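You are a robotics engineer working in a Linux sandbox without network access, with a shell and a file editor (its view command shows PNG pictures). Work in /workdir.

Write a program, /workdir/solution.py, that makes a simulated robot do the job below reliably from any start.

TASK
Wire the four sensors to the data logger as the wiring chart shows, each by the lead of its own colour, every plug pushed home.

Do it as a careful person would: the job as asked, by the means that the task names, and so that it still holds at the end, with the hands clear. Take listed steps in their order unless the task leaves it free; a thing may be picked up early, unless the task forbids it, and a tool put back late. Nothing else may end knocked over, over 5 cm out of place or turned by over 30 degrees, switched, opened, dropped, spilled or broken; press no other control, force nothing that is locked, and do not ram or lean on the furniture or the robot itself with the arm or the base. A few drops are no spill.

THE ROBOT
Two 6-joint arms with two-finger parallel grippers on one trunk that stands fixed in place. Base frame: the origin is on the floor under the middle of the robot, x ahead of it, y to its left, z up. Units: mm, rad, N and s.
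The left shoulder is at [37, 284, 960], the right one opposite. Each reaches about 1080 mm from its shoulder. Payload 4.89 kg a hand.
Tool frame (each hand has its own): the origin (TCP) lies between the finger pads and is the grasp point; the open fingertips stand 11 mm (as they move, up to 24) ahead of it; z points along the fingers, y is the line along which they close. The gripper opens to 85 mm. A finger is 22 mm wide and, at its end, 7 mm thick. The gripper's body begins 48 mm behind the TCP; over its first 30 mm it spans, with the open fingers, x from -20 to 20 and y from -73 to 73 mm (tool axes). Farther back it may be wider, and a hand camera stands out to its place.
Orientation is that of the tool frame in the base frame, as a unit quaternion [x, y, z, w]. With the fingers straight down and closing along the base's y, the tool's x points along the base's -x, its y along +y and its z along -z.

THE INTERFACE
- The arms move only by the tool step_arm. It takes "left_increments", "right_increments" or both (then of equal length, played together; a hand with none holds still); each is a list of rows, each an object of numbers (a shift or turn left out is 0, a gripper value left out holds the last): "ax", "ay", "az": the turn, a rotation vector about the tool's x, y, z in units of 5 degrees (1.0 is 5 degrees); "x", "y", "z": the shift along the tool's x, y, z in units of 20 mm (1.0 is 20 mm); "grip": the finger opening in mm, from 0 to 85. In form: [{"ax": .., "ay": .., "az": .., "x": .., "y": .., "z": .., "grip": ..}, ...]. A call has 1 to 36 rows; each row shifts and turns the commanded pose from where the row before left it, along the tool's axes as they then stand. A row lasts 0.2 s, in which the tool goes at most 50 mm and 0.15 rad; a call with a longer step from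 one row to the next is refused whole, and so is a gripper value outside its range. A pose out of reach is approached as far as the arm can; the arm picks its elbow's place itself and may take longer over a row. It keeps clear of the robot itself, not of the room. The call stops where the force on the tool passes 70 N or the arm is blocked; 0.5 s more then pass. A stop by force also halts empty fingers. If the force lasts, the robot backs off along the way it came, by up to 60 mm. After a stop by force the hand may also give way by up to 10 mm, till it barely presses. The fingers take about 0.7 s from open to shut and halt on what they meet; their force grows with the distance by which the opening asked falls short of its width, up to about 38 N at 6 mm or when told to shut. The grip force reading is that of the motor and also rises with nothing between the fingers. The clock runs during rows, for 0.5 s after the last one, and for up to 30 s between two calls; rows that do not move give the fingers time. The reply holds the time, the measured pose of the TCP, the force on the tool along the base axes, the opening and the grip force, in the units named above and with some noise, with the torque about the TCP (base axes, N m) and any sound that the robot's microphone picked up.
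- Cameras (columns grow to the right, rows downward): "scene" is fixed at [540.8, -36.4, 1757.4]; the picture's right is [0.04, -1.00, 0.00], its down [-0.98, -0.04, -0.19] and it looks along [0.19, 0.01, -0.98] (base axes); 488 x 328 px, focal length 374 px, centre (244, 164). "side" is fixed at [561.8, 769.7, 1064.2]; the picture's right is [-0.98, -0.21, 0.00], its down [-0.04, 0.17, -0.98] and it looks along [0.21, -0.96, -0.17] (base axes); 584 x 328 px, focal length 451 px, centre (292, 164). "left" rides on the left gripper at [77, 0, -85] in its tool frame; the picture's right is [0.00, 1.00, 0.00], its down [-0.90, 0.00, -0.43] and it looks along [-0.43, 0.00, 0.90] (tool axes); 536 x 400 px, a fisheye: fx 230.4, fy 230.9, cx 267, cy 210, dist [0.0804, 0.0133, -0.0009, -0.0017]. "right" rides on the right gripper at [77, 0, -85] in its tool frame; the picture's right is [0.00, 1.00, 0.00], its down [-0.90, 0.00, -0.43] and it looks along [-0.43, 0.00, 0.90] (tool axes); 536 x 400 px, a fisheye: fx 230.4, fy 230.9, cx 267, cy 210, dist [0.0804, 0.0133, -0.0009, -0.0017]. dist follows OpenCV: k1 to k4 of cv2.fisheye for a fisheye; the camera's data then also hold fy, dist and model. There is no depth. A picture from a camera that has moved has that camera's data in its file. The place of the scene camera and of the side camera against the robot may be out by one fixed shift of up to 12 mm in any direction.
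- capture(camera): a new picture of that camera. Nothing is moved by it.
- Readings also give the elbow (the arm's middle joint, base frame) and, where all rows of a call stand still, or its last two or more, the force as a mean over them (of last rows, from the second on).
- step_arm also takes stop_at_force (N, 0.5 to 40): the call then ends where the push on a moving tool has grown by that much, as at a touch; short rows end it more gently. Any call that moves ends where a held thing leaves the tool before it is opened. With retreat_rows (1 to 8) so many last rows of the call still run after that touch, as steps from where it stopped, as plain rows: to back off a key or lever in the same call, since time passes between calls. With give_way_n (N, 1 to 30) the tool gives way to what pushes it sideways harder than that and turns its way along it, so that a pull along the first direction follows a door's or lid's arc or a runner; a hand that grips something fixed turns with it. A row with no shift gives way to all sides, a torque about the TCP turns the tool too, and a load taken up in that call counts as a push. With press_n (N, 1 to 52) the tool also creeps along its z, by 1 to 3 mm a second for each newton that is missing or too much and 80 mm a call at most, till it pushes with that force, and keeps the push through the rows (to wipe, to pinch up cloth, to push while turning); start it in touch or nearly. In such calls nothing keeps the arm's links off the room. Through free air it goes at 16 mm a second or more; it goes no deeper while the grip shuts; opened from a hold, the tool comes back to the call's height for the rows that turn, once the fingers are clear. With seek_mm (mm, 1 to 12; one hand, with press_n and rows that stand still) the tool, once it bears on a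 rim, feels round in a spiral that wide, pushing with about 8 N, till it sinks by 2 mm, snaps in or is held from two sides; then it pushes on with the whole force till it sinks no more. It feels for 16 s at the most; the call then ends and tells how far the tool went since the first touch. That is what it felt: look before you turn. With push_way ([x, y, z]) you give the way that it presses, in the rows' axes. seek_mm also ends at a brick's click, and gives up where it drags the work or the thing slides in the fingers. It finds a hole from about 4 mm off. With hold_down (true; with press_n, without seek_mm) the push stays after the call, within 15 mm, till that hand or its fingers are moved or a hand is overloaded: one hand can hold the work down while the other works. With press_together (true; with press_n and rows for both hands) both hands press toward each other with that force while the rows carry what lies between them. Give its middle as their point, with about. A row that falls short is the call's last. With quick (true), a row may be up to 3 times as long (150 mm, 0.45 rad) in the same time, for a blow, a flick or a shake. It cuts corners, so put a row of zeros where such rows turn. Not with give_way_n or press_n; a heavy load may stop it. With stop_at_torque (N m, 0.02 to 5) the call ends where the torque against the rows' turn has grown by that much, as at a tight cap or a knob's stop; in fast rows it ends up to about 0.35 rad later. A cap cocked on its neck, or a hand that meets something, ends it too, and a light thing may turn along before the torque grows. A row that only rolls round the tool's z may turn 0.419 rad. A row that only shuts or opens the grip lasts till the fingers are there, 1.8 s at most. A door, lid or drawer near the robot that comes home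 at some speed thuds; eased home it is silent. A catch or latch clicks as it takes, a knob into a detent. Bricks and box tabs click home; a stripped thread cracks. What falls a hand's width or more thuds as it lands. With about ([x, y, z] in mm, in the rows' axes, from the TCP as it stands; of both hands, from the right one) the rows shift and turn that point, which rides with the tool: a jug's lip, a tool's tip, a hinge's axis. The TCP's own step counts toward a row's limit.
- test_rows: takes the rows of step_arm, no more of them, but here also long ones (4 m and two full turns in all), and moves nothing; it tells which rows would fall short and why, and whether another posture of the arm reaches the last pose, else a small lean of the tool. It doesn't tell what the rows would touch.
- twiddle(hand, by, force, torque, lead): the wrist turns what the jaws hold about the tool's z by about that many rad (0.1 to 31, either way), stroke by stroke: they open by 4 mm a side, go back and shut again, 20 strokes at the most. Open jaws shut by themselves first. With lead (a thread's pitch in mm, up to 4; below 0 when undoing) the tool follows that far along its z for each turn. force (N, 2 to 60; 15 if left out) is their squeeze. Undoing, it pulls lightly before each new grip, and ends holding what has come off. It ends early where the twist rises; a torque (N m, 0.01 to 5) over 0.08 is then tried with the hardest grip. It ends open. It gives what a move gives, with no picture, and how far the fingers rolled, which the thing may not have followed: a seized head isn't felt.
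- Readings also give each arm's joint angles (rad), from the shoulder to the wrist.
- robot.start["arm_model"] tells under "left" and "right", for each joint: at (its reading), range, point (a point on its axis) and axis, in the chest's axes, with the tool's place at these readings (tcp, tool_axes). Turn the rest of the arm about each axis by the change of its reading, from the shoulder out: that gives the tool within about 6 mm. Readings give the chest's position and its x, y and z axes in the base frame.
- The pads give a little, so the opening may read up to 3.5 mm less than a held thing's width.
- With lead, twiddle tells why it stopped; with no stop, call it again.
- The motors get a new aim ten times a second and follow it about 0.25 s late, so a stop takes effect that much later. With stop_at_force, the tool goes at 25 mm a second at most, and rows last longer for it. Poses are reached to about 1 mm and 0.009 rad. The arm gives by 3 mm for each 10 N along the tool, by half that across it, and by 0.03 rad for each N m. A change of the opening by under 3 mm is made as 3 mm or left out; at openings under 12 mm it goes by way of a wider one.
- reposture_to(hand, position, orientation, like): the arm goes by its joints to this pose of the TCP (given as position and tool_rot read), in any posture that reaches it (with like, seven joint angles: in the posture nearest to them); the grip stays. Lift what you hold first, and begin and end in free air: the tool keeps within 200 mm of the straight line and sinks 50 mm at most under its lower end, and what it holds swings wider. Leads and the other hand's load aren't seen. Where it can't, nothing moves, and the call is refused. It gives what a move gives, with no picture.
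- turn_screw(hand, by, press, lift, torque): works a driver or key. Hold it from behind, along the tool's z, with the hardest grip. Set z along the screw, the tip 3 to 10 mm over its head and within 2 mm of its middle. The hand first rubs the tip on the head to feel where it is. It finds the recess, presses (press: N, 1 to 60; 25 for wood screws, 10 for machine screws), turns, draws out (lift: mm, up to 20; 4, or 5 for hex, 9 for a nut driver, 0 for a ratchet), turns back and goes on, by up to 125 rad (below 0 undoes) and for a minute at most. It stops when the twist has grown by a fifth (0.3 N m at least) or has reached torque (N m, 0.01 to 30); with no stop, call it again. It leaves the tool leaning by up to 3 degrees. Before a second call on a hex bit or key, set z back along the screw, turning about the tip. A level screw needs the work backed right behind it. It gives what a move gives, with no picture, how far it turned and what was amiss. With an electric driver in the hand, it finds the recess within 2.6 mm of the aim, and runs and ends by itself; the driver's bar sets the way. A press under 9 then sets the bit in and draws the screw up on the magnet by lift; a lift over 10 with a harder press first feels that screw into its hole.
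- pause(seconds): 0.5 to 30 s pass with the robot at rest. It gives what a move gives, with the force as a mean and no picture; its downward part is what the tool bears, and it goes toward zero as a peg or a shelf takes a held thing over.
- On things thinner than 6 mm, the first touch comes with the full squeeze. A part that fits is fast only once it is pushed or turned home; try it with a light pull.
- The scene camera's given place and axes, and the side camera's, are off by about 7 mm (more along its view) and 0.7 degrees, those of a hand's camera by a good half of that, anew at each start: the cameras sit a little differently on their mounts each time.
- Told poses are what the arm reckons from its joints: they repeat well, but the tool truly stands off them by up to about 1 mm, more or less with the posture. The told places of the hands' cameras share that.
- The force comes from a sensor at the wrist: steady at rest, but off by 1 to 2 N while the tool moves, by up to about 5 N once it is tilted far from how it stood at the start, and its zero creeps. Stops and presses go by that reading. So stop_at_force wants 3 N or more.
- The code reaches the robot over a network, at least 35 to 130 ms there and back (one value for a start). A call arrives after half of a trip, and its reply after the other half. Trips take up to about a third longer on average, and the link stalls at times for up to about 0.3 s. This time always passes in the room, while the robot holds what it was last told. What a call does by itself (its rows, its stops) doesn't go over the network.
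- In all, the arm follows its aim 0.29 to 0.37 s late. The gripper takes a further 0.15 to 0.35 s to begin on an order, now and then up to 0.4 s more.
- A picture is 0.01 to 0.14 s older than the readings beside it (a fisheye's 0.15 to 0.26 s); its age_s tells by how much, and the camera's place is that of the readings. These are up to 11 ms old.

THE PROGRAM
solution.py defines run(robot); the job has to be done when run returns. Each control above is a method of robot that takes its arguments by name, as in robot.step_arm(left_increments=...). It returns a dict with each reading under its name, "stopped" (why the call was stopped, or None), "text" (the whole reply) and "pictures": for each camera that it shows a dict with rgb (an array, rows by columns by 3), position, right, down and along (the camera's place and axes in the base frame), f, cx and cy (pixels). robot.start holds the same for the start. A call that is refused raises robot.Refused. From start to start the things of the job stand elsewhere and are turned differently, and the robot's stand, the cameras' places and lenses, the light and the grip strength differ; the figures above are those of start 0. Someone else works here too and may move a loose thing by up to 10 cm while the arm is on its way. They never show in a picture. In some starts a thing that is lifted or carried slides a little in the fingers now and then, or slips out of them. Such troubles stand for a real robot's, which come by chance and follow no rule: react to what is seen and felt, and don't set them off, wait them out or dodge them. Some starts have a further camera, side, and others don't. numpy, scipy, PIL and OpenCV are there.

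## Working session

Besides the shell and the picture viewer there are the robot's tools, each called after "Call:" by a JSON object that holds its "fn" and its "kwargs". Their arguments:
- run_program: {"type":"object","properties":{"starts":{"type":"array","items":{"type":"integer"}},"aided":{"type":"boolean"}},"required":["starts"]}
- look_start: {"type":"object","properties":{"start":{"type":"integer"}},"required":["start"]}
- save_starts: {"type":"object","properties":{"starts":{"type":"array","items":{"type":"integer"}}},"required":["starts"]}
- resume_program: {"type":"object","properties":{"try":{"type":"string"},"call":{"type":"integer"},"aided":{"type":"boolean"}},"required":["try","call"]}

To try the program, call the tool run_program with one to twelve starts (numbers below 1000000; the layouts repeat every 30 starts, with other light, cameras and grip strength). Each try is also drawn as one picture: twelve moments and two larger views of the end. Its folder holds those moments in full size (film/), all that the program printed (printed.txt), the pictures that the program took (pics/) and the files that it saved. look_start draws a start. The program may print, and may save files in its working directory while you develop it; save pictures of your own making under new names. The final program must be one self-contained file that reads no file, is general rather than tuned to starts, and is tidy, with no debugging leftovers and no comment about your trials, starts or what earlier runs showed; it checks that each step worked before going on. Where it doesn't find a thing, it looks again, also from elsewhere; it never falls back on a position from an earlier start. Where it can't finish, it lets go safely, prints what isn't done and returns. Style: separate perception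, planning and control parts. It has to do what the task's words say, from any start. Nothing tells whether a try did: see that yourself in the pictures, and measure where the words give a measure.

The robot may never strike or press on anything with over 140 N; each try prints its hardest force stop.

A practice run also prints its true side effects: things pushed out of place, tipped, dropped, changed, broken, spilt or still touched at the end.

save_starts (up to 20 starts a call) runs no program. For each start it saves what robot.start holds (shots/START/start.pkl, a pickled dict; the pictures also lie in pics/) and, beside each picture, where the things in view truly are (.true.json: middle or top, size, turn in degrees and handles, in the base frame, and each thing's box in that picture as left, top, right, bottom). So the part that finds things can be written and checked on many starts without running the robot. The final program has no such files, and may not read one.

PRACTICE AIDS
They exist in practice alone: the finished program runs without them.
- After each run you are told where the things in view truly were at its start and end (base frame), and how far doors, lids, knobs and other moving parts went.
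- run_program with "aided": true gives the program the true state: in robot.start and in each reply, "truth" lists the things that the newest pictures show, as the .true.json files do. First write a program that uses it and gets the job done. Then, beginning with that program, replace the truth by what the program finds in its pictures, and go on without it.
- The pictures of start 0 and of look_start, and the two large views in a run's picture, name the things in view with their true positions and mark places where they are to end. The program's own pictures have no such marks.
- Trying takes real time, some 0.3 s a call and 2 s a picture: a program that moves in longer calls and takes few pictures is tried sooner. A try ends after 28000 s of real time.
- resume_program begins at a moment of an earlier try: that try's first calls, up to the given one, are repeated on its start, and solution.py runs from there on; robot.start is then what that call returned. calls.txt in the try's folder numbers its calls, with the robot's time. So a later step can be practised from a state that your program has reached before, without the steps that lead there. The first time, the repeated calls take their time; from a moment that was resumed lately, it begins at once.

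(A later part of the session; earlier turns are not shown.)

```bash
cd /workdir; cat src/80_worker.py
```

```text
# =============================================================================
# Control: handling the plugs
# =============================================================================

BENCH_VIEWS = (((-215, 115, 220), 0, 14, 0), ((-135, 215, 200), -50, 15, 0))
CLOSER_VIEWS = (((-190, 10, 170), 15, 12, 0), ((-165, 120, 150), 0, 14, 0), ((-175, 260, 160), -10, 12, 0),
                ((-290, 90, 190), 0, 5, 0))
SOCKET_CHECKS = (((-115, 40, 205), 0, 35, 0), ((-115, 221, 205), 0, 35, 0))
TRAVEL_OPENING, DRAG_HEIGHT, CROSSING_HEIGHT, CLEAR_HEIGHT = 38.0, 16.0, 105.0, 170.0
EARLY_TOUCH, TOUCH_RELIEF = 0.5, 0.9
TOUCH_FORCE, SNAG_FORCE, PROBE_FORCES, PUSH_FORCES = 4.0, 8.0, (6.0, 14.0), (22.0, 30.0, 38.0, 45.0, 52.0)
GIVE = 0.13                # mm by which the hand is held short of its aim for each newton
PROBES = ((0.0, 0.0), (0.0, 2.5), (0.0, -2.5), (2.5, 0.0), (-2.5, 0.0), (0.0, 5.0), (0.0, -5.0))
SIDESTEPS = ((0.0, 0.0), (-30.0, 0.0), (0.0, 35.0), (0.0, -35.0), (-60.0, 0.0))


class Worker:
    """Carries out actions with one hand while the other is parked."""

    def __init__(self, arms, rig):
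        self.arms, self.rig = arms, rig
        self.bench = rig.frame.position[2]
        self.held = None

    def look(self, hand):
        """A picture in which the sensors are marked, since they have the colours of their leads."""
        view = self.arms.look(hand)
        for colour in COLOURS:
            mark_sensor(view, colour, self.rig.frame.to_base(box_corners(*zip(*self.rig.sensor_box(colour)))))
        return view

    def travel(self, hand, goal, step=35.0, **options):
        opening = max(self.arms.opening(hand), options.get("grip", 0.0))
        route = plan_route(self.rig, hand, self.arms.pose(hand), goal, opening, CROSSING_HEIGHT)
        must(self.arms.go(hand, *route, step=step, **options))

    def park(self, hand):
        if np.linalg.norm(self.arms.pose(hand).position - parked(self.rig.frame, hand).position) > 5.0:
            self.travel(hand, parked(self.rig.frame, hand))

    def look_over(self):
        """Pictures of the bench by both hands; the hand that is nearer the middle moves first."""
        frame = self.rig.frame
        for hand in sorted(HANDS, key=lambda hand: SIDE[hand] * frame.to_local(self.arms.pose(hand).position)[1]):
            self.travel(hand, view_pose(frame, hand, BENCH_VIEWS[0]), grip=TRAVEL_OPENING)
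        pictures = [self.look(hand) for hand in HANDS]
        for view in BENCH_VIEWS[1:]:
            must(self.arms.follow({hand: [view_pose(frame, hand, view)] for hand in HANDS}))
            pictures += [self.look(hand) for hand in HANDS]
        return pictures

    def look_closer(self, views):
        """Further pictures, by one hand at a time."""
        pictures = []
        for hand in HANDS:
            self.park(other_hand(hand))
            for view in views:
                self.travel(hand, view_pose(self.rig.frame, hand, view))
                pictures.append(self.look(hand))
        return pictures

    def perform(self, action, planner):
        """Carry out an action. If it fails, a plug that is still held is laid where the planner says."""
        hand = action.grasp.hand
        self.park(other_hand(hand))
        try:
            getattr(self, action.kind)(hand, action)
        except Trouble:
            if self.held is not None:
                self.put_away(hand, planner.refuges(action, self.held, self.held.in_base(self.arms.pose(hand))))
            raise
        finally:
            self.withdraw(hand)

    def put_away(self, hand, spots):
        """Lay what is held at the first of these spots that its cord allows, else right below."""
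        for spot in spots:
            with suppress(Trouble):
                return self.lay_down(hand, spot)
            if self.held is None:
                return None
        pose = self.arms.pose(hand)
        drop = self.held.in_base(pose).middle[2] - self.bench
        return self.arms.go(hand, pose.shifted(-drop * UP), step=5.0, stop_at_force=SNAG_FORCE)

    def withdraw(self, hand):
        """Let go and bring the fingers up clear of the cords, stepping aside if one has caught on them."""
        self.held = None
        if self.arms.opening(hand) < RELEASE_OPENING - 4.0:
            self.arms.grip(hand, RELEASE_OPENING)
        start = self.arms.pose(hand)
        for way in SIDESTEPS:
            low = start.shifted(self.rig.frame.axes @ (*way, 0.0))
            back = backed_off(low, HOVER)
            depth, _, height = self.rig.frame.to_local(back.position)
            clear = back.shifted(min(0.0, -90.0 - depth) * self.rig.inward + max(0.0, CLEAR_HEIGHT - height) * UP)
            if not self.arms.go(hand, low, back, clear, step=15.0, stop_at_force=SNAG_FORCE):
                return
            self.arms.go(hand, start, step=15.0, stop_at_force=SNAG_FORCE)
        raise Trouble("a cord has caught on the fingers")

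    def touch_down(self, hand, pose):
        """Lower the hand until it touches; tells how far above the pose that was."""
        if not self.arms.go(hand, pose.shifted(5.0 * UP), step=5.0, settle=1, stop_at_force=TOUCH_FORCE):
            self.arms.go(hand, pose.shifted(-5.0 * UP), step=1.2, settle=0, stop_at_force=TOUCH_FORCE)
        touched = self.arms.pose(hand)
        self.arms.go(hand, touched.shifted(TOUCH_RELIEF * UP), settle=1)
        return touched.position[2] - pose.position[2] - EARLY_TOUCH

    def close_in(self, hand, action, find):
        """Look at a plug or a piece of cord from close by, with `find`, and set the open fingers round it.

        Returns it as it lies now and how far above the bench the fingers came to rest.
        """
        grasp = action.grasp
        self.travel(hand, backed_off(grasp.pose(action.plug, self.bench), HOVER), grip=grasp.opening)
        seen = find(self.look(hand), action.plug)
        if seen is None:
            raise Trouble("the lead is not where it was")
        pose = grasp.pose(seen, self.bench)
        self.arms.go(hand, backed_off(pose, 25.0), step=12.0, settle=1, stop_at_force=SNAG_FORCE)
        return seen, self.touch_down(hand, pose)

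    def pick_plug(self, hand, action, firmly):
        """Take a plug. To hold it firmly, the pads must close on its body and on nothing else."""
        plug, raised = self.close_in(hand, action, find_plug_again)
        if raised > (1.7 if firmly else 6.0):
            raise Trouble("the fingers came down on something")
        felt = replace(plug, middle=plug.middle + min(raised, 0.8) * UP)
        width = self.arms.grip(hand, 0.0)
        if not (10.5 < width < 15.0 if firmly else 1.0 < width < 20.0):
            raise Trouble("the fingers did not close on the plug")
        self.held = action.grasp.holds(felt, self.arms.pose(hand))

    def pick_cord(self, hand, action):
        piece, raised = self.close_in(hand, action, find_cord_piece)
        if raised > 2.0:
            raise Trouble("the fingers came down on something")
        if self.arms.grip(hand, 0.0) > 6.0:
            raise Trouble("the fingers closed on more than the cord")
        self.held = action.grasp.holds(piece, self.arms.pose(hand))

    def carry(self, hand, *route):
        """Take what is held through these poses of the hand, stopping if its cord catches."""
        width = self.arms.opening(hand)
        stopped = self.arms.go(hand, *route, step=20.0, stop_at_force=SNAG_FORCE)
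        if self.arms.opening(hand) < 0.5 * width:
            self.held = None
            raise Trouble("the lead slipped out")
        must(stopped)

    def carry_over(self, hand, goal):
        start = self.arms.pose(hand)
        self.carry(hand, *plan_route(self.rig, hand, start, goal, self.arms.opening(hand), CROSSING_HEIGHT))

    def lay_down(self, hand, spot):
        pose = holding_pose(self.held, spot)
        self.carry_over(hand, pose.shifted(20.0 * UP))
        self.touch_down(hand, pose)

    def see_in_hand(self, hand):
        """Find how the plug now sits in the hand."""
        pose = self.arms.pose(hand)
        seen, mismatch = fit_plug([self.look(hand)], self.held.in_base(pose), spread=(3.0, 0.3, 0.15, 1.0, 0.6))
        seen = seen.in_local(pose)
        if not mismatch < 0.25 or np.linalg.norm(seen.middle - self.held.middle) > 8.0:
            raise Trouble("the plug has slid in the fingers")
        self.held = seen

    def insertion_pose(self, hand, name):
        found = plan_insertion(self.rig, hand, self.held, name)
        if found is None:
            raise Trouble("the socket can't be reached with this hold")
        return found[1]

    def sight_socket(self, hand, name):
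        """The pose in which the held plug is home, by a look at the socket from right in front of it."""
        pose, socket = self.insertion_pose(hand, name), self.rig.sockets[name]
        self.carry(hand, pose.shifted(READY_RISE * UP - READY_GAP * self.rig.inward))
        ring = find_ring(self.look(hand), self.rig.frame, socket, 4.0)
        return pose if ring is None else pose.shifted(ring - socket)

    def press(self, hand, force):
        """Push toward the sockets with this force; tells where the hand then is on that way."""
        self.arms.step({hand: [{}] * 5}, press_n=force, push_way=list(self.rig.inward @ self.arms.pose(hand).axes))
        return self.arms.pose(hand).position @ self.rig.inward

    def ease(self, hand, distance):
        self.arms.go(hand, self.arms.pose(hand).shifted(-distance * self.rig.inward), step=5.0)

    def feel_hole(self, hand, pose):
        """Set the pin into the hole, where it yields to a push as the socket's face does not."""
        inward = self.rig.inward
        for way in PROBES:
            aim = pose.shifted(self.rig.frame.axes @ (0.0, *way))
            self.arms.place_exactly(hand, aim.shifted(-PIN_CLEAR * inward))
            self.arms.go(hand, aim, step=2.0, settle=0, stop_at_force=5.0)
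            light, firm = (self.press(hand, force) for force in PROBE_FORCES)
            if self.arms.heard("snap") or firm - light > 1.0 or firm > pose.position @ inward - 7.0:
                return True
            self.ease(hand, 7.0)
        return False

    def push_home(self, hand):
        """Push the plug until it clicks, harder if need be, and on to its stop; then take the push off."""
        for force in PUSH_FORCES:
            self.press(hand, force)
            if self.arms.heard("snap"):
                self.press(hand, force)
                break
        self.ease(hand, GIVE * max(0.0, -self.arms.force(hand) @ self.rig.inward))
        return self.arms.heard("snap")

    def insert(self, hand, name):
        """Bring the held plug to a socket, come down in front of it and push it home."""
        inward = self.rig.inward
        self.carry_over(hand, self.insertion_pose(hand, name).shifted(ready_offset(self.rig, name)))
        self.see_in_hand(hand)
        pose = self.sight_socket(hand, name)
        before = pose.shifted(-PIN_CLEAR * inward)
        self.carry(hand, before.shifted(READY_RISE * UP - 5.0 * inward), before)
        self.arms.sounds.clear()
        self.seat(hand, name, self.feel_hole(hand, pose) and self.push_home(hand))

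    def seat(self, hand, name, clicked):
        """Note that the held plug is home; if it has not clicked, draw it back out."""
        if not clicked:
            self.ease(hand, 30.0)
            raise Trouble("the plug did not click home")
        self.rig.filled[name] = self.held.colour

    def wire(self, hand, action):
        self.pick_plug(hand, action, firmly=True)
        if action.aloft is not None:
            self.carry(hand, *plan_lift(hand, self.arms.pose(hand), holding_pose(self.held, action.aloft)))
        self.insert(hand, action.target)

    def move(self, hand, action):
        self.pick_plug(hand, action, firmly=False)
        self.lay_down(hand, action.target)

    clear = move

    def pull(self, hand, action):
        self.pick_cord(hand, action)
        start = self.arms.pose(hand)
        goal = start.shifted(action.target.middle - action.plug.middle)
        self.carry(hand, start.shifted(DRAG_HEIGHT * UP), goal.shifted(DRAG_HEIGHT * UP))
        self.touch_down(hand, goal)

    def haul(self, hand, action):
        self.pick_cord(hand, action)
        self.lay_down(hand, action.target)

    def reseat(self, hand, action):
        held = replace(action.grasp.usual_hold(), colour=action.plug.colour)
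        pose = plan_insertion(self.rig, hand, held, action.target)[1]
        pose = pose.shifted(action.plug.middle - self.rig.plug_in(action.target, held.colour).middle)
        self.travel(hand, backed_off(pose, HOVER), grip=RELEASE_OPENING)
        must(self.arms.go(hand, pose, step=5.0, stop_at_force=SNAG_FORCE))
        if not 10.5 < self.arms.grip(hand, 0.0) < 15.0:
            raise Trouble("the fingers did not close on the plug")
        self.held = held
        self.arms.sounds.clear()
        self.seat(hand, action.target, self.push_home(hand))
```

```bash
cd /workdir; cat src/00_head.py src/10_geometry.py src/20_view.py src/30_equipment.py src/40_chart.py
```

```text
"""Wire four sensors to a data logger as its wiring chart shows.

The two hand cameras find the equipment, calibrate themselves on its sockets and
read the chart. Then the leads are wired one plug at a time: look, choose a
grasp, pick the plug up, push it home and check it. A plug that lies badly is
first moved to a better place, by its body or by its cord.

Parts: geometry, perception, planning, control, the job. Units are mm, N and
degrees.
"""
import itertools
from contextlib import suppress
from dataclasses import dataclass, replace
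from functools import lru_cache

import cv2
import numpy as np
from scipy import ndimage, optimize, spatial
from scipy.spatial.transform import Rotation

HANDS = ("left", "right")
SIDE = {"left": 1.0, "right": -1.0}
COLOURS = ("red", "yellow", "green", "blue")
PLUGS = 2 * len(COLOURS)
UP = np.array([0.0, 0.0, 1.0])

# The plug, along its axis from its middle toward the pin.
PLUG_REAR, BODY_REAR, BODY_FRONT, COLLAR_FRONT, PIN_TIP = -25.0, -14.0, 11.0, 15.0, 25.0
PLUG_RADIUS, CORD_RADIUS, CORD_LENGTH = 7.0, 2.0, 400.0

# Its parts, as the place and the radius of each of their rims.
BODY = ((BODY_REAR, 6.6), (BODY_FRONT - 0.5, 6.6))
COLLAR = ((BODY_FRONT - 0.5, 6.5), (COLLAR_FRONT, 6.5))
RELIEF = ((PLUG_REAR, 3.6), (BODY_REAR - 1.5, 3.9))
CORD_START = ((PLUG_REAR - 12.0, 2.2), (PLUG_REAR, 2.2))

# The equipment, and how far to either side of its middle the bench belongs to this job.
CHANNELS, CHANNEL_PITCH, RING_RADIUS, SOCKET_HEIGHT, WORK_ASIDE = 6, 34.0, 8.75, 45.0, 385.0


# =============================================================================
# Geometry
# =============================================================================

def unit(vector):
    return np.asarray(vector, float) / np.linalg.norm(vector)


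def wrap(angle):
    return (angle + 180.0) % 360.0 - 180.0


def level(heading):
    """The level unit vector with this heading."""
    return np.array([np.cos(np.radians(heading)), np.sin(np.radians(heading)), 0.0])


def heading_of(vector):
    return float(np.degrees(np.arctan2(vector[1], vector[0])))


def tool_axes(heading, pitch, roll=0.0):
    """Axes of a tool that points down, with its camera behind it as seen along the heading.

    The pitch leans the fingertips forward and the roll leans them to the left.
    """
    turn = Rotation.from_euler("ZXY", [heading, roll, -pitch], degrees=True)
    return turn.as_matrix() @ np.diag([-1.0, 1.0, -1.0])


def tool_angles(axes):
    """Heading, pitch and roll of a tool."""
    heading, roll, back = Rotation.from_matrix(axes @ np.diag([-1.0, 1.0, -1.0])).as_euler("ZXY", degrees=True)
    return np.array([heading, -back, roll])


@dataclass(frozen=True)
class Pose:
    position: np.ndarray
    axes: np.ndarray

    def to_base(self, points):
        return self.position + np.asarray(points, float) @ self.axes.T

    def to_local(self, points):
        return (np.asarray(points, float) - self.position) @ self.axes

    def shifted(self, shift):
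        return Pose(self.position + shift, self.axes)


@dataclass(frozen=True)
class Grid:
    """Square cells on a plane: rows run along `down`, columns along `right`."""
    corner: np.ndarray
    down: np.ndarray
    right: np.ndarray
    shape: tuple
    cell: float

    @staticmethod
    def around(middle, down, right, height, width, cell):
        shape = (2 * int(height / cell / 2) + 1, 2 * int(width / cell / 2) + 1)
        corner = middle - cell * (shape[0] // 2 * down + shape[1] // 2 * right)
        return Grid(corner, down, right, shape, cell)

    def point(self, row, column):
        return self.corner + self.cell * (np.multiply.outer(row, self.down) + np.multiply.outer(column, self.right))

    def points(self):
        return self.point(*np.indices(self.shape))

    def index(self, points):
        offset = (np.asarray(points, float) - self.corner) / self.cell
        return offset @ self.down, offset @ self.right

    def lookup(self, layer, points, outside=0.0):
        return ndimage.map_coordinates(layer, self.index(points), order=1, cval=outside)


def disc(diameter):
    size = 2 * int(diameter / 2) + 1
    return cv2.getStructuringElement(cv2.MORPH_ELLIPSE, (size, size))


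def box_corners(xs, ys, zs):
    return np.array(list(itertools.product(xs, ys, zs)), float)


def fingertip(opening):
    """How far the fingertips stand ahead of the TCP: they swing on links of 57 mm."""
    return np.sqrt(57.0 ** 2 - (opening / 2 - 6.0) ** 2) - 33.0


def finger_parts(opening):
    """The corners of convex pieces that make up the fingers, in the tool frame: pads first."""
    inner, tip = opening / 2, fingertip(opening)
    crank = np.arctan2(inner - 4.9, tip + 32.0) - 0.718
    knuckle_y, knuckle_z = 30.6 + 31.8 * np.cos(crank + 0.13), -83.5 - 31.8 * np.sin(crank + 0.13)
    joint = box_corners((-14, 14), (inner + 8, inner + 32), (tip - 51,))
    pad = box_corners((-11, 11), (inner, inner + 7), (tip - 38, tip))
    back = np.vstack([box_corners((-8, 8), (inner + 5, inner + 7), (tip - 2,)),
                      box_corners((-8, 8), (inner + 5, inner + 14), (tip - 18, tip - 34))])
    shank = np.vstack([box_corners((-14, 14), (inner + 2, inner + 16), (tip - 36,)), joint])
    outer = np.vstack([joint, box_corners((-14, 14), (knuckle_y - 12, knuckle_y + 7), (knuckle_z,))])
    link = np.vstack([box_corners((-20, 20), (inner + 1, inner + 14), (tip - 40,)),
                      box_corners((-20, 20), (5, 20), (-78,))])
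    return [part * (1, side, 1) for part in (pad, back, shank, outer, link) for side in (1, -1)]


PALM = [box_corners((-20, 20), (-30, 30), (-78, -48)), box_corners((-52, 32), (-38, 38), (-140, -78))]
CAMERA_AND_WRIST = [box_corners((62, 102), (-16, 16), (-116, -80)), box_corners((-42, 42), (-42, 42), (-290, -140))]


def box_distance(points, low, high):
    """The distance of points from an upright box, negative inside it."""
    beyond = np.maximum(np.asarray(low) - points, points - np.asarray(high))
    return np.linalg.norm(np.maximum(beyond, 0.0), axis=-1) + np.minimum(beyond.max(axis=-1), 0.0)


def segment_distance(points, start, end):
    share = np.clip((points - start) @ (end - start) / ((end - start) @ (end - start)), 0.0, 1.0)
    return np.linalg.norm(points - start - np.multiply.outer(share, end - start), axis=-1)


# =============================================================================
# Perception: pictures
# =============================================================================

LENS_PLACE = np.array([77.0, 0.0, -85.0])
FIELD_OF_VIEW = np.radians(60.0)


class View:
    """A picture from a hand camera, with the pose of the hand at that moment."""

    def __init__(self, picture, tool, opening, mount_error):
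        self.tool, self.opening = tool, opening
        self.focal = np.array([picture["f"], picture.get("fy", picture["f"])], float)
        self.centre = np.array([picture["cx"], picture["cy"]], float)
        self.distortion = np.asarray(picture.get("dist", np.zeros(4)), float)
        self.told = Pose(np.asarray(picture["position"], float),
                         np.column_stack([picture["right"], picture["down"], picture["along"]]).astype(float))
        self.camera = self.corrected(mount_error)
        self.clear = self._clear_pixels(picture["rgb"].shape[:2])
        self.image = self._balanced(picture["rgb"].astype(np.float32))
        self.tints = tints(self.image)
        self.backdrop = dict.fromkeys(COLOURS, np.zeros(self.clear.shape, np.uint8))

    def corrected(self, mount_error):
        """The camera's pose, given its shift (mm) and turn (rad) from the told one."""
        return Pose(self.told.to_base(mount_error[:3]),
                    self.told.axes @ Rotation.from_rotvec(mount_error[3:]).as_matrix())

    def _bend(self, angle):
        return angle * np.polyval([*self.distortion[::-1], 1.0], angle ** 2)

    def project(self, points, camera=None):
        local = (camera or self.camera).to_local(points)
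        radius = np.hypot(local[..., 0], local[..., 1]) + 1e-9
        angle = np.minimum(np.arctan2(radius, local[..., 2]), np.pi / 2)
        return self.centre + self.focal * local[..., :2] * (self._bend(angle) / radius)[..., None]

    def rays(self, pixels):
        flat = (np.asarray(pixels, float) - self.centre) / self.focal
        bent = np.linalg.norm(flat, axis=-1, keepdims=True) + 1e-9
        angles = np.linspace(0.0, np.pi / 2, 500)
        angle = np.interp(bent, self._bend(angles), angles)
        return np.concatenate([flat * np.sin(angle) / bent, np.cos(angle)], axis=-1) @ self.camera.axes.T

    def sample(self, layer, points):
        """The values of a picture-sized layer where a two-dimensional array of points shows."""
        return cv2.remap(layer, self.project(points).astype(np.float32), None, cv2.INTER_LINEAR)

    def sees(self, points):
        return self.sample(self.clear, np.atleast_2d(points).reshape(1, -1, 3)).reshape(np.shape(points)[:-1]) > 0.5

    def _clear_pixels(self, shape):
        """1 where the lens shows the room, 0 outside its circle and on the gripper."""
        clear = np.zeros(shape, np.uint8)
        cv2.circle(clear, tuple(int(c) for c in self.centre), int(self.focal[0] * self._bend(FIELD_OF_VIEW)), 1, -1)
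        for part in finger_parts(self.opening) + PALM:
            edges = np.vstack([part, (part[:, None] + part[None]).reshape(-1, 3) / 2])
            outline = cv2.convexHull(np.rint(self.project(self.tool.to_base(edges))).astype(np.int32))
            cv2.fillConvexPoly(clear, outline, 0)
        return cv2.erode(clear, disc(3)).astype(np.float32)

    def _balanced(self, rgb):
        """The picture scaled so that its light grey surfaces are white, that is 1."""
        pixels = rgb[self.clear > 0]
        top, low = pixels.max(axis=1), pixels.min(axis=1)
        plain = top - low < 0.25 * top
        light = plain & (low >= np.percentile(low[plain], 65))
        return rgb / np.median(pixels[light], axis=0)


def tints(image):
    """How strongly each pixel shows each of the four colours: 0 for not at all, 1 for fully."""
    r, g, b = np.moveaxis(image, -1, 0)
    excess = np.stack([(r - np.maximum(g, b)) / 0.55, (np.minimum(r, g) - b) / 0.50,
                       (g - np.maximum(r, b)) / 0.38, (b - np.maximum(r, g)) / 0.42])
    excess = np.where(excess >= excess.max(axis=0), excess, 0.0) / (image.max(axis=-1) + 0.15)
    return dict(zip(COLOURS, np.clip(excess, 0.0, 1.0).astype(np.float32)))


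# =============================================================================
# Perception: the bench, the equipment and its sockets
# =============================================================================

AHEAD, LEFT = level(0.0), level(90.0)


def bench_frame(origin, heading):
    """A frame on the bench top at the foot of the front faces: x into them, y to the left, z up."""
    return Pose(np.asarray(origin, float), np.column_stack([level(heading), level(heading + 90.0), UP]))


def find_bench_height(views):
    """The height at which the thin coloured things, the leads, fall together in two views."""
    thin = []
    for view in views:
        layers = np.clip(np.dstack(list(view.tints.values())) - 0.2, 0, 1)
        solid = cv2.morphologyEx((layers.max(axis=2) > 0.1).astype(np.uint8), cv2.MORPH_CLOSE, disc(5))
        bulky = cv2.dilate(cv2.morphologyEx(solid, cv2.MORPH_OPEN, disc(13)), disc(25))
        on_white = cv2.blur(view.image.min(axis=2), (21, 21)) > 0.65
        thin.append(layers * (view.clear * on_white * (bulky == 0))[..., None])
    heights, agreement = np.arange(620.0, 840.0, 4.0), []
    for height in heights:
        points = Grid.around(np.array([740.0, 0.0, height]), -AHEAD, -LEFT, 360, 760, 3.0).points()
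        first, second = (ndimage.gaussian_filter(view.sample(layers, points), (1.2, 1.8, 0), order=(0, 1, 0))
                         for view, layers in zip(views, thin))
        overlap = max((first * np.roll(second, shift, axis=0)).sum() for shift in range(-5, 6))
        agreement.append(overlap / (np.linalg.norm(first) * np.linalg.norm(second) + 1e-6))
    best = int(np.argmax(ndimage.gaussian_filter1d(agreement, 1.0)))
    return heights[best] - PLUG_RADIUS if agreement[best] > 0.15 else None


def find_sensor_row(views, height):
    """The bench frame and each sensor's place along it, from the feet of four coloured boxes in a row."""
    points = Grid.around(np.array([860.0, 0.0, height]), -AHEAD, -LEFT, 560, 1100, 2.0).points()
    nearest = np.argmin([np.linalg.norm(points - view.camera.position, axis=2) for view in views], axis=0)
    blobs = []
    for colour in COLOURS:
        mask = np.choose(nearest, [view.sample(view.tints[colour], points) > 0.3 for view in views])
        holes, _ = ndimage.label(~mask)
        mask |= np.bincount(holes.ravel())[holes] < 400
        labels, count = ndimage.label(cv2.morphologyEx(mask.astype(np.uint8), cv2.MORPH_OPEN, disc(15)))
        blobs.append([points[labels == k] for k in range(1, count + 1)])

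    def foot(blob, inward):
        depth, across = blob @ inward, blob @ np.cross(UP, inward)
        near = depth < depth.min() + 50.0
        strips = ((across[near] - across[near].min()) / 4.0).astype(int)
        fronts = blob[near][np.ravel(ndimage.minimum_position(depth[near], strips, np.unique(strips)))]
        return fronts[np.abs(fronts @ inward - np.sort(fronts @ inward)[len(fronts) // 2]) < 8.0].mean(axis=0)

    rows = []
    for choice in itertools.product(*blobs):
        inward = AHEAD
        for _ in range(3):
            feet = np.array([foot(blob, inward) for blob in choice])
            inward = np.cross(np.linalg.svd(feet - feet.mean(axis=0))[2][0], UP)
            inward = inward * np.sign(inward[0])
        frame = bench_frame(feet.mean(axis=0), heading_of(inward))
        local = frame.to_local(feet)
        gaps = np.diff(np.sort(local[:, 1]))
        if np.abs(local[:, 0]).max() < 15 and gaps.min() > 50 and CHANNELS * CHANNEL_PITCH < gaps.max() < 500:
            rows.append((gaps.sum() + frame.position[0] + 5 * np.abs(local[:, 0]).max(), frame, local[:, 1]))
    if not rows:
        return None
    _, frame, places = min(rows, key=lambda row: row[0])
    order = np.sort(places)
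    widest = int(np.argmax(np.diff(order)))
    logger = order[widest:widest + 2].mean()
    return frame.shifted(frame.axes[:, 1] * logger), dict(zip(COLOURS, places - logger))


def roundness(view, grid):
    """For each cell of a front face, how well the edges around it form a socket's ring (up to 1)."""
    points = grid.points()
    image = cv2.GaussianBlur(view.sample(view.image, points), (0, 0), 0.6 / grid.cell)
    dy, dx = np.gradient(image, grid.cell, axis=(0, 1))
    weight = view.sample(view.clear, points) / ((dx * dx + dy * dy).sum(axis=2) + 0.015 ** 2)
    reach = int(RING_RADIUS / grid.cell) + 4
    y, x = np.mgrid[-reach:reach + 1, -reach:reach + 1] * grid.cell
    rim = np.exp(-0.5 * ((np.hypot(x, y) - RING_RADIUS) / 0.6) ** 2)
    rim, angle = rim / rim.sum(), 2 * np.arctan2(y, x)
    return (cv2.filter2D(((dx * dx - dy * dy).sum(axis=2) * weight).astype(np.float32), -1, rim * np.cos(angle))
            + cv2.filter2D((2 * (dx * dy).sum(axis=2) * weight).astype(np.float32), -1, rim * np.sin(angle)))


def face_grid(frame, middle, height, width, cell=0.5):
    return Grid.around(middle, -UP, -frame.axes[:, 1], height, width, cell)


def find_channels(view, frame):
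    """The logger's sockets, as the best row of evenly spaced rings on or near the front plane."""
    best = (0.4, None)
    offsets = CHANNEL_PITCH * ((CHANNELS - 1) / 2 - np.arange(CHANNELS))
    for depth in np.arange(-21.0, 22.0, 3.0):
        grid = face_grid(frame, frame.to_base([depth, 0.0, 55.0]), 110, 320, 1.0)
        rings = cv2.dilate(roundness(view, grid), disc(3))
        row = np.mean([np.roll(rings, int(round(offset)), axis=1) for offset in offsets], axis=0)
        peak = np.unravel_index(np.argmax(row), row.shape)
        if row[peak] > best[0]:
            best = (row[peak], grid.point(*peak) + np.outer(offsets, frame.axes[:, 1]))
    return best[1]


def find_ring(view, frame, guess, within):
    """The middle of the socket's ring near a guess, on the front plane through the guess."""
    sight = guess - view.camera.position
    if unit(sight) @ frame.axes[:, 0] < 0.5 or np.linalg.norm(sight) > 290 or not view.sees(guess):
        return None
    span = 2 * (within + RING_RADIUS + 3)
    grid = face_grid(frame, guess, span, span)
    score = roundness(view, grid) * (np.linalg.norm(grid.points() - guess, axis=2) <= within)
    if score.max() < 0.45:
        return None
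    middle = grid.point(*np.unravel_index(np.argmax(score), score.shape))

    angles = np.radians(np.arange(0.0, 360.0, 7.5))
    spokes = np.outer(np.cos(angles), grid.right) + np.outer(np.sin(angles), grid.down)
    radii = RING_RADIUS + np.arange(-3.0, 3.01, 0.1)
    points = middle + spokes[:, None] * radii[:, None]
    profile = ndimage.gaussian_filter1d(view.sample(view.image, points), 5.0, axis=1, order=1, mode="nearest")
    outward = unit(np.median(profile[:, 20:41].sum(axis=1), axis=0))
    edge = radii[np.argmax(profile @ outward, axis=1)]
    model = np.column_stack([np.cos(angles), np.sin(angles), np.ones_like(angles)])
    visible = view.sees(points[:, len(radii) // 2])
    good = visible
    for tolerance in (1.2, 0.7, 0.5):
        if good.mean() < 0.6:
            return None
        circle = np.linalg.lstsq(model[good], edge[good], rcond=None)[0]
        good = visible & (np.abs(model @ circle - edge) < tolerance)
    if good.mean() < 0.6 or abs(circle[2] - RING_RADIUS) > 1.2:
        return None
    return middle + circle[0] * grid.right + circle[1] * grid.down


@dataclass
class Sighting:
    hand: str
    view: View
    socket: object
    pixel: np.ndarray


def calibrate(sightings, frame, sockets):
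    """Fit the sockets' places and both cameras' mounts to all sightings of the rings.

    Sockets are named by channel number or by sensor colour. Returns the logger's heading,
    the sockets, the mount error of each hand and the typical misfit in pixels.
    """
    channels = np.arange(1, CHANNELS + 1)
    first = np.concatenate([np.mean([sockets[c] for c in channels], axis=0), [heading_of(frame.axes[:, 0])],
                            *(sockets[colour] for colour in COLOURS), np.zeros(15)])
    scale = np.array([4.0] * 3 + [0.008] * 3)

    def unpack(values):
        logger = bench_frame(values[:3], values[3])
        places = {int(c): logger.to_base([0.0, CHANNEL_PITCH * (channels.mean() - c), 0.0]) for c in channels}
        places.update(zip(COLOURS, values[4:16].reshape(4, 3)))
        return logger, places, dict(zip(HANDS, values[16:28].reshape(2, 6) * scale))

    def misfits(values):
        logger, places, mounts = unpack(values)
        cameras = {id(s.view): s.view.corrected(mounts[s.hand]) for s in {id(s.view): s for s in sightings}.values()}
        between_arms = values[28:]
        errors = [s.view.project(places[s.socket] + SIDE[s.hand] * between_arms, cameras[id(s.view)]) - s.pixel
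                  for s in sightings]
        sensors = logger.to_local(values[4:16].reshape(4, 3))
        return np.concatenate([np.ravel(errors) / 0.3, values[16:28], between_arms / 0.5,
                               sensors[:, 0] / 3.0, sensors[:, 2] / 5.0, (values[4:16] - first[4:16]) / 30.0])

    fit = optimize.least_squares(misfits, first, loss="soft_l1", f_scale=1.5)
    _, places, mounts = unpack(fit.x)
    return fit.x[3], places, mounts, 0.3 * np.median(np.abs(fit.fun[:2 * len(sightings)]))


# =============================================================================
# Perception: the wiring chart
# =============================================================================

# The strokes of the digits, in a box 10 high.
DIGIT_STROKES = {
    1: [[(1.2, 2.3), (3.7, 0.8), (3.7, 9.2)], [(1.0, 9.3), (6.2, 9.3)]],
    2: [[(1.1, 2.5), (1.8, 1.1), (3.4, 0.7), (5.0, 1.2), (5.6, 2.8), (5.0, 4.4), (1.9, 7.2), (1.0, 9.2), (6.0, 9.2)]],
    3: [[(1.1, 2.3), (1.9, 1.0), (3.5, 0.7), (5.1, 1.2), (5.6, 2.7), (4.8, 4.2), (3.1, 4.8)],
        [(3.1, 4.8), (5.0, 5.4), (5.8, 7.1), (5.1, 8.8), (3.5, 9.3), (1.8, 8.9), (0.9, 7.6)]],
    4: [[(4.9, 9.4), (4.9, 0.7), (0.7, 7.1), (6.4, 7.1)]],
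    5: [[(5.5, 0.8), (1.7, 0.8), (1.4, 5.0), (3.6, 4.0), (5.3, 4.8), (5.9, 6.7), (5.2, 8.6), (3.4, 9.3), (1.8, 8.9),
         (1.0, 7.7)]],
    6: [[(5.6, 1.8), (4.8, 0.8), (3.4, 0.7), (2.1, 1.3), (1.3, 2.9), (1.1, 5.3), (1.4, 7.8), (2.4, 9.0), (3.6, 9.3),
         (5.1, 8.8), (5.9, 7.4), (5.8, 5.8), (5.0, 4.6), (3.7, 4.3), (2.3, 4.7), (1.3, 5.7)]],
}


def digit_pattern(digit, blur):
    """A bold digit 44 pixels high with a margin, ink as 1."""
    pattern = np.zeros((216, 160), np.float32)
    for stroke in DIGIT_STROKES[digit]:
        cv2.polylines(pattern, [np.int32(np.array(stroke) * 17.6 + 20)], False, 1.0, 26)
    return cv2.GaussianBlur(cv2.resize(pattern, (40, 54), interpolation=cv2.INTER_AREA), (0, 0), blur)


def chart_line(mask):
    """The two ends (column, row) of the longest patch that is a label with a thin line to its right."""
    labels, _ = ndimage.label(mask)
    best = None
    for k, (rows, columns) in enumerate(ndimage.find_objects(labels), 1):
        length = columns.stop - columns.start
        if length < 100 or (best is not None and length < best[1, 0] - best[0, 0]):
            continue
        patch = labels[rows, columns] == k
        top, bottom = patch.argmax(axis=0), len(patch) - 1 - patch[::-1].argmax(axis=0)
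        thickness = bottom - top + 1
        label = np.median(thickness[:length // 2])
        if np.median(thickness[-length // 3:]) > 0.45 * label or not 5 < length / label < 11:
            continue
        inner = np.arange(length // 8, length - 3)
        axis = np.polyfit(inner, (top + bottom)[inner] / 2, 1)
        ends = np.array([np.argmax(thickness > label / 2), length - 1])
        best = np.column_stack([ends + columns.start, np.polyval(axis, ends) + rows.start])
    return best


def read_chart(view, frame):
    """How well each digit fits the box at the end of each colour's line: colours by channels, or None."""
    leaning = unit(frame.axes @ [0.5, 0.0, 0.86])
    grid = Grid.around(frame.to_base([250.0, 0.0, 150.0]), -leaning, -frame.axes[:, 1], 400, 1000, 1.0)
    points = grid.points()
    lines = [chart_line(view.sample(view.tints[colour], points) > 0.22) for colour in COLOURS]
    if any(line is None for line in lines):
        return None
    lines = np.array(lines)
    rows = 30.0 + 54.0 * np.argsort(np.argsort(lines[:, 1, 1]))
    flat = np.array([[(0.0, row), (350.0, row)] for row in rows])
    homography = cv2.findHomography(flat.reshape(-1, 2), lines.reshape(-1, 2))[0]
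    if np.abs(cv2.perspectiveTransform(flat, homography) - lines).max() > 3.0:
        return None
    sheet = cv2.perspectiveTransform(np.dstack(np.indices((444, 1200))[::-1]) / 2.0, homography)
    ink = 1.0 - view.sample(view.image, grid.point(sheet[..., 1], sheet[..., 0])).mean(axis=2)
    return np.array([[max(cv2.matchTemplate(ink[2 * row - 37:2 * row + 38, 1024:1098], digit_pattern(digit, blur),
                                            cv2.TM_CCOEFF_NORMED).max() for blur in (1.5, 2.5, 3.5))
                      for digit in DIGIT_STROKES] for row in rows.astype(int)])
```

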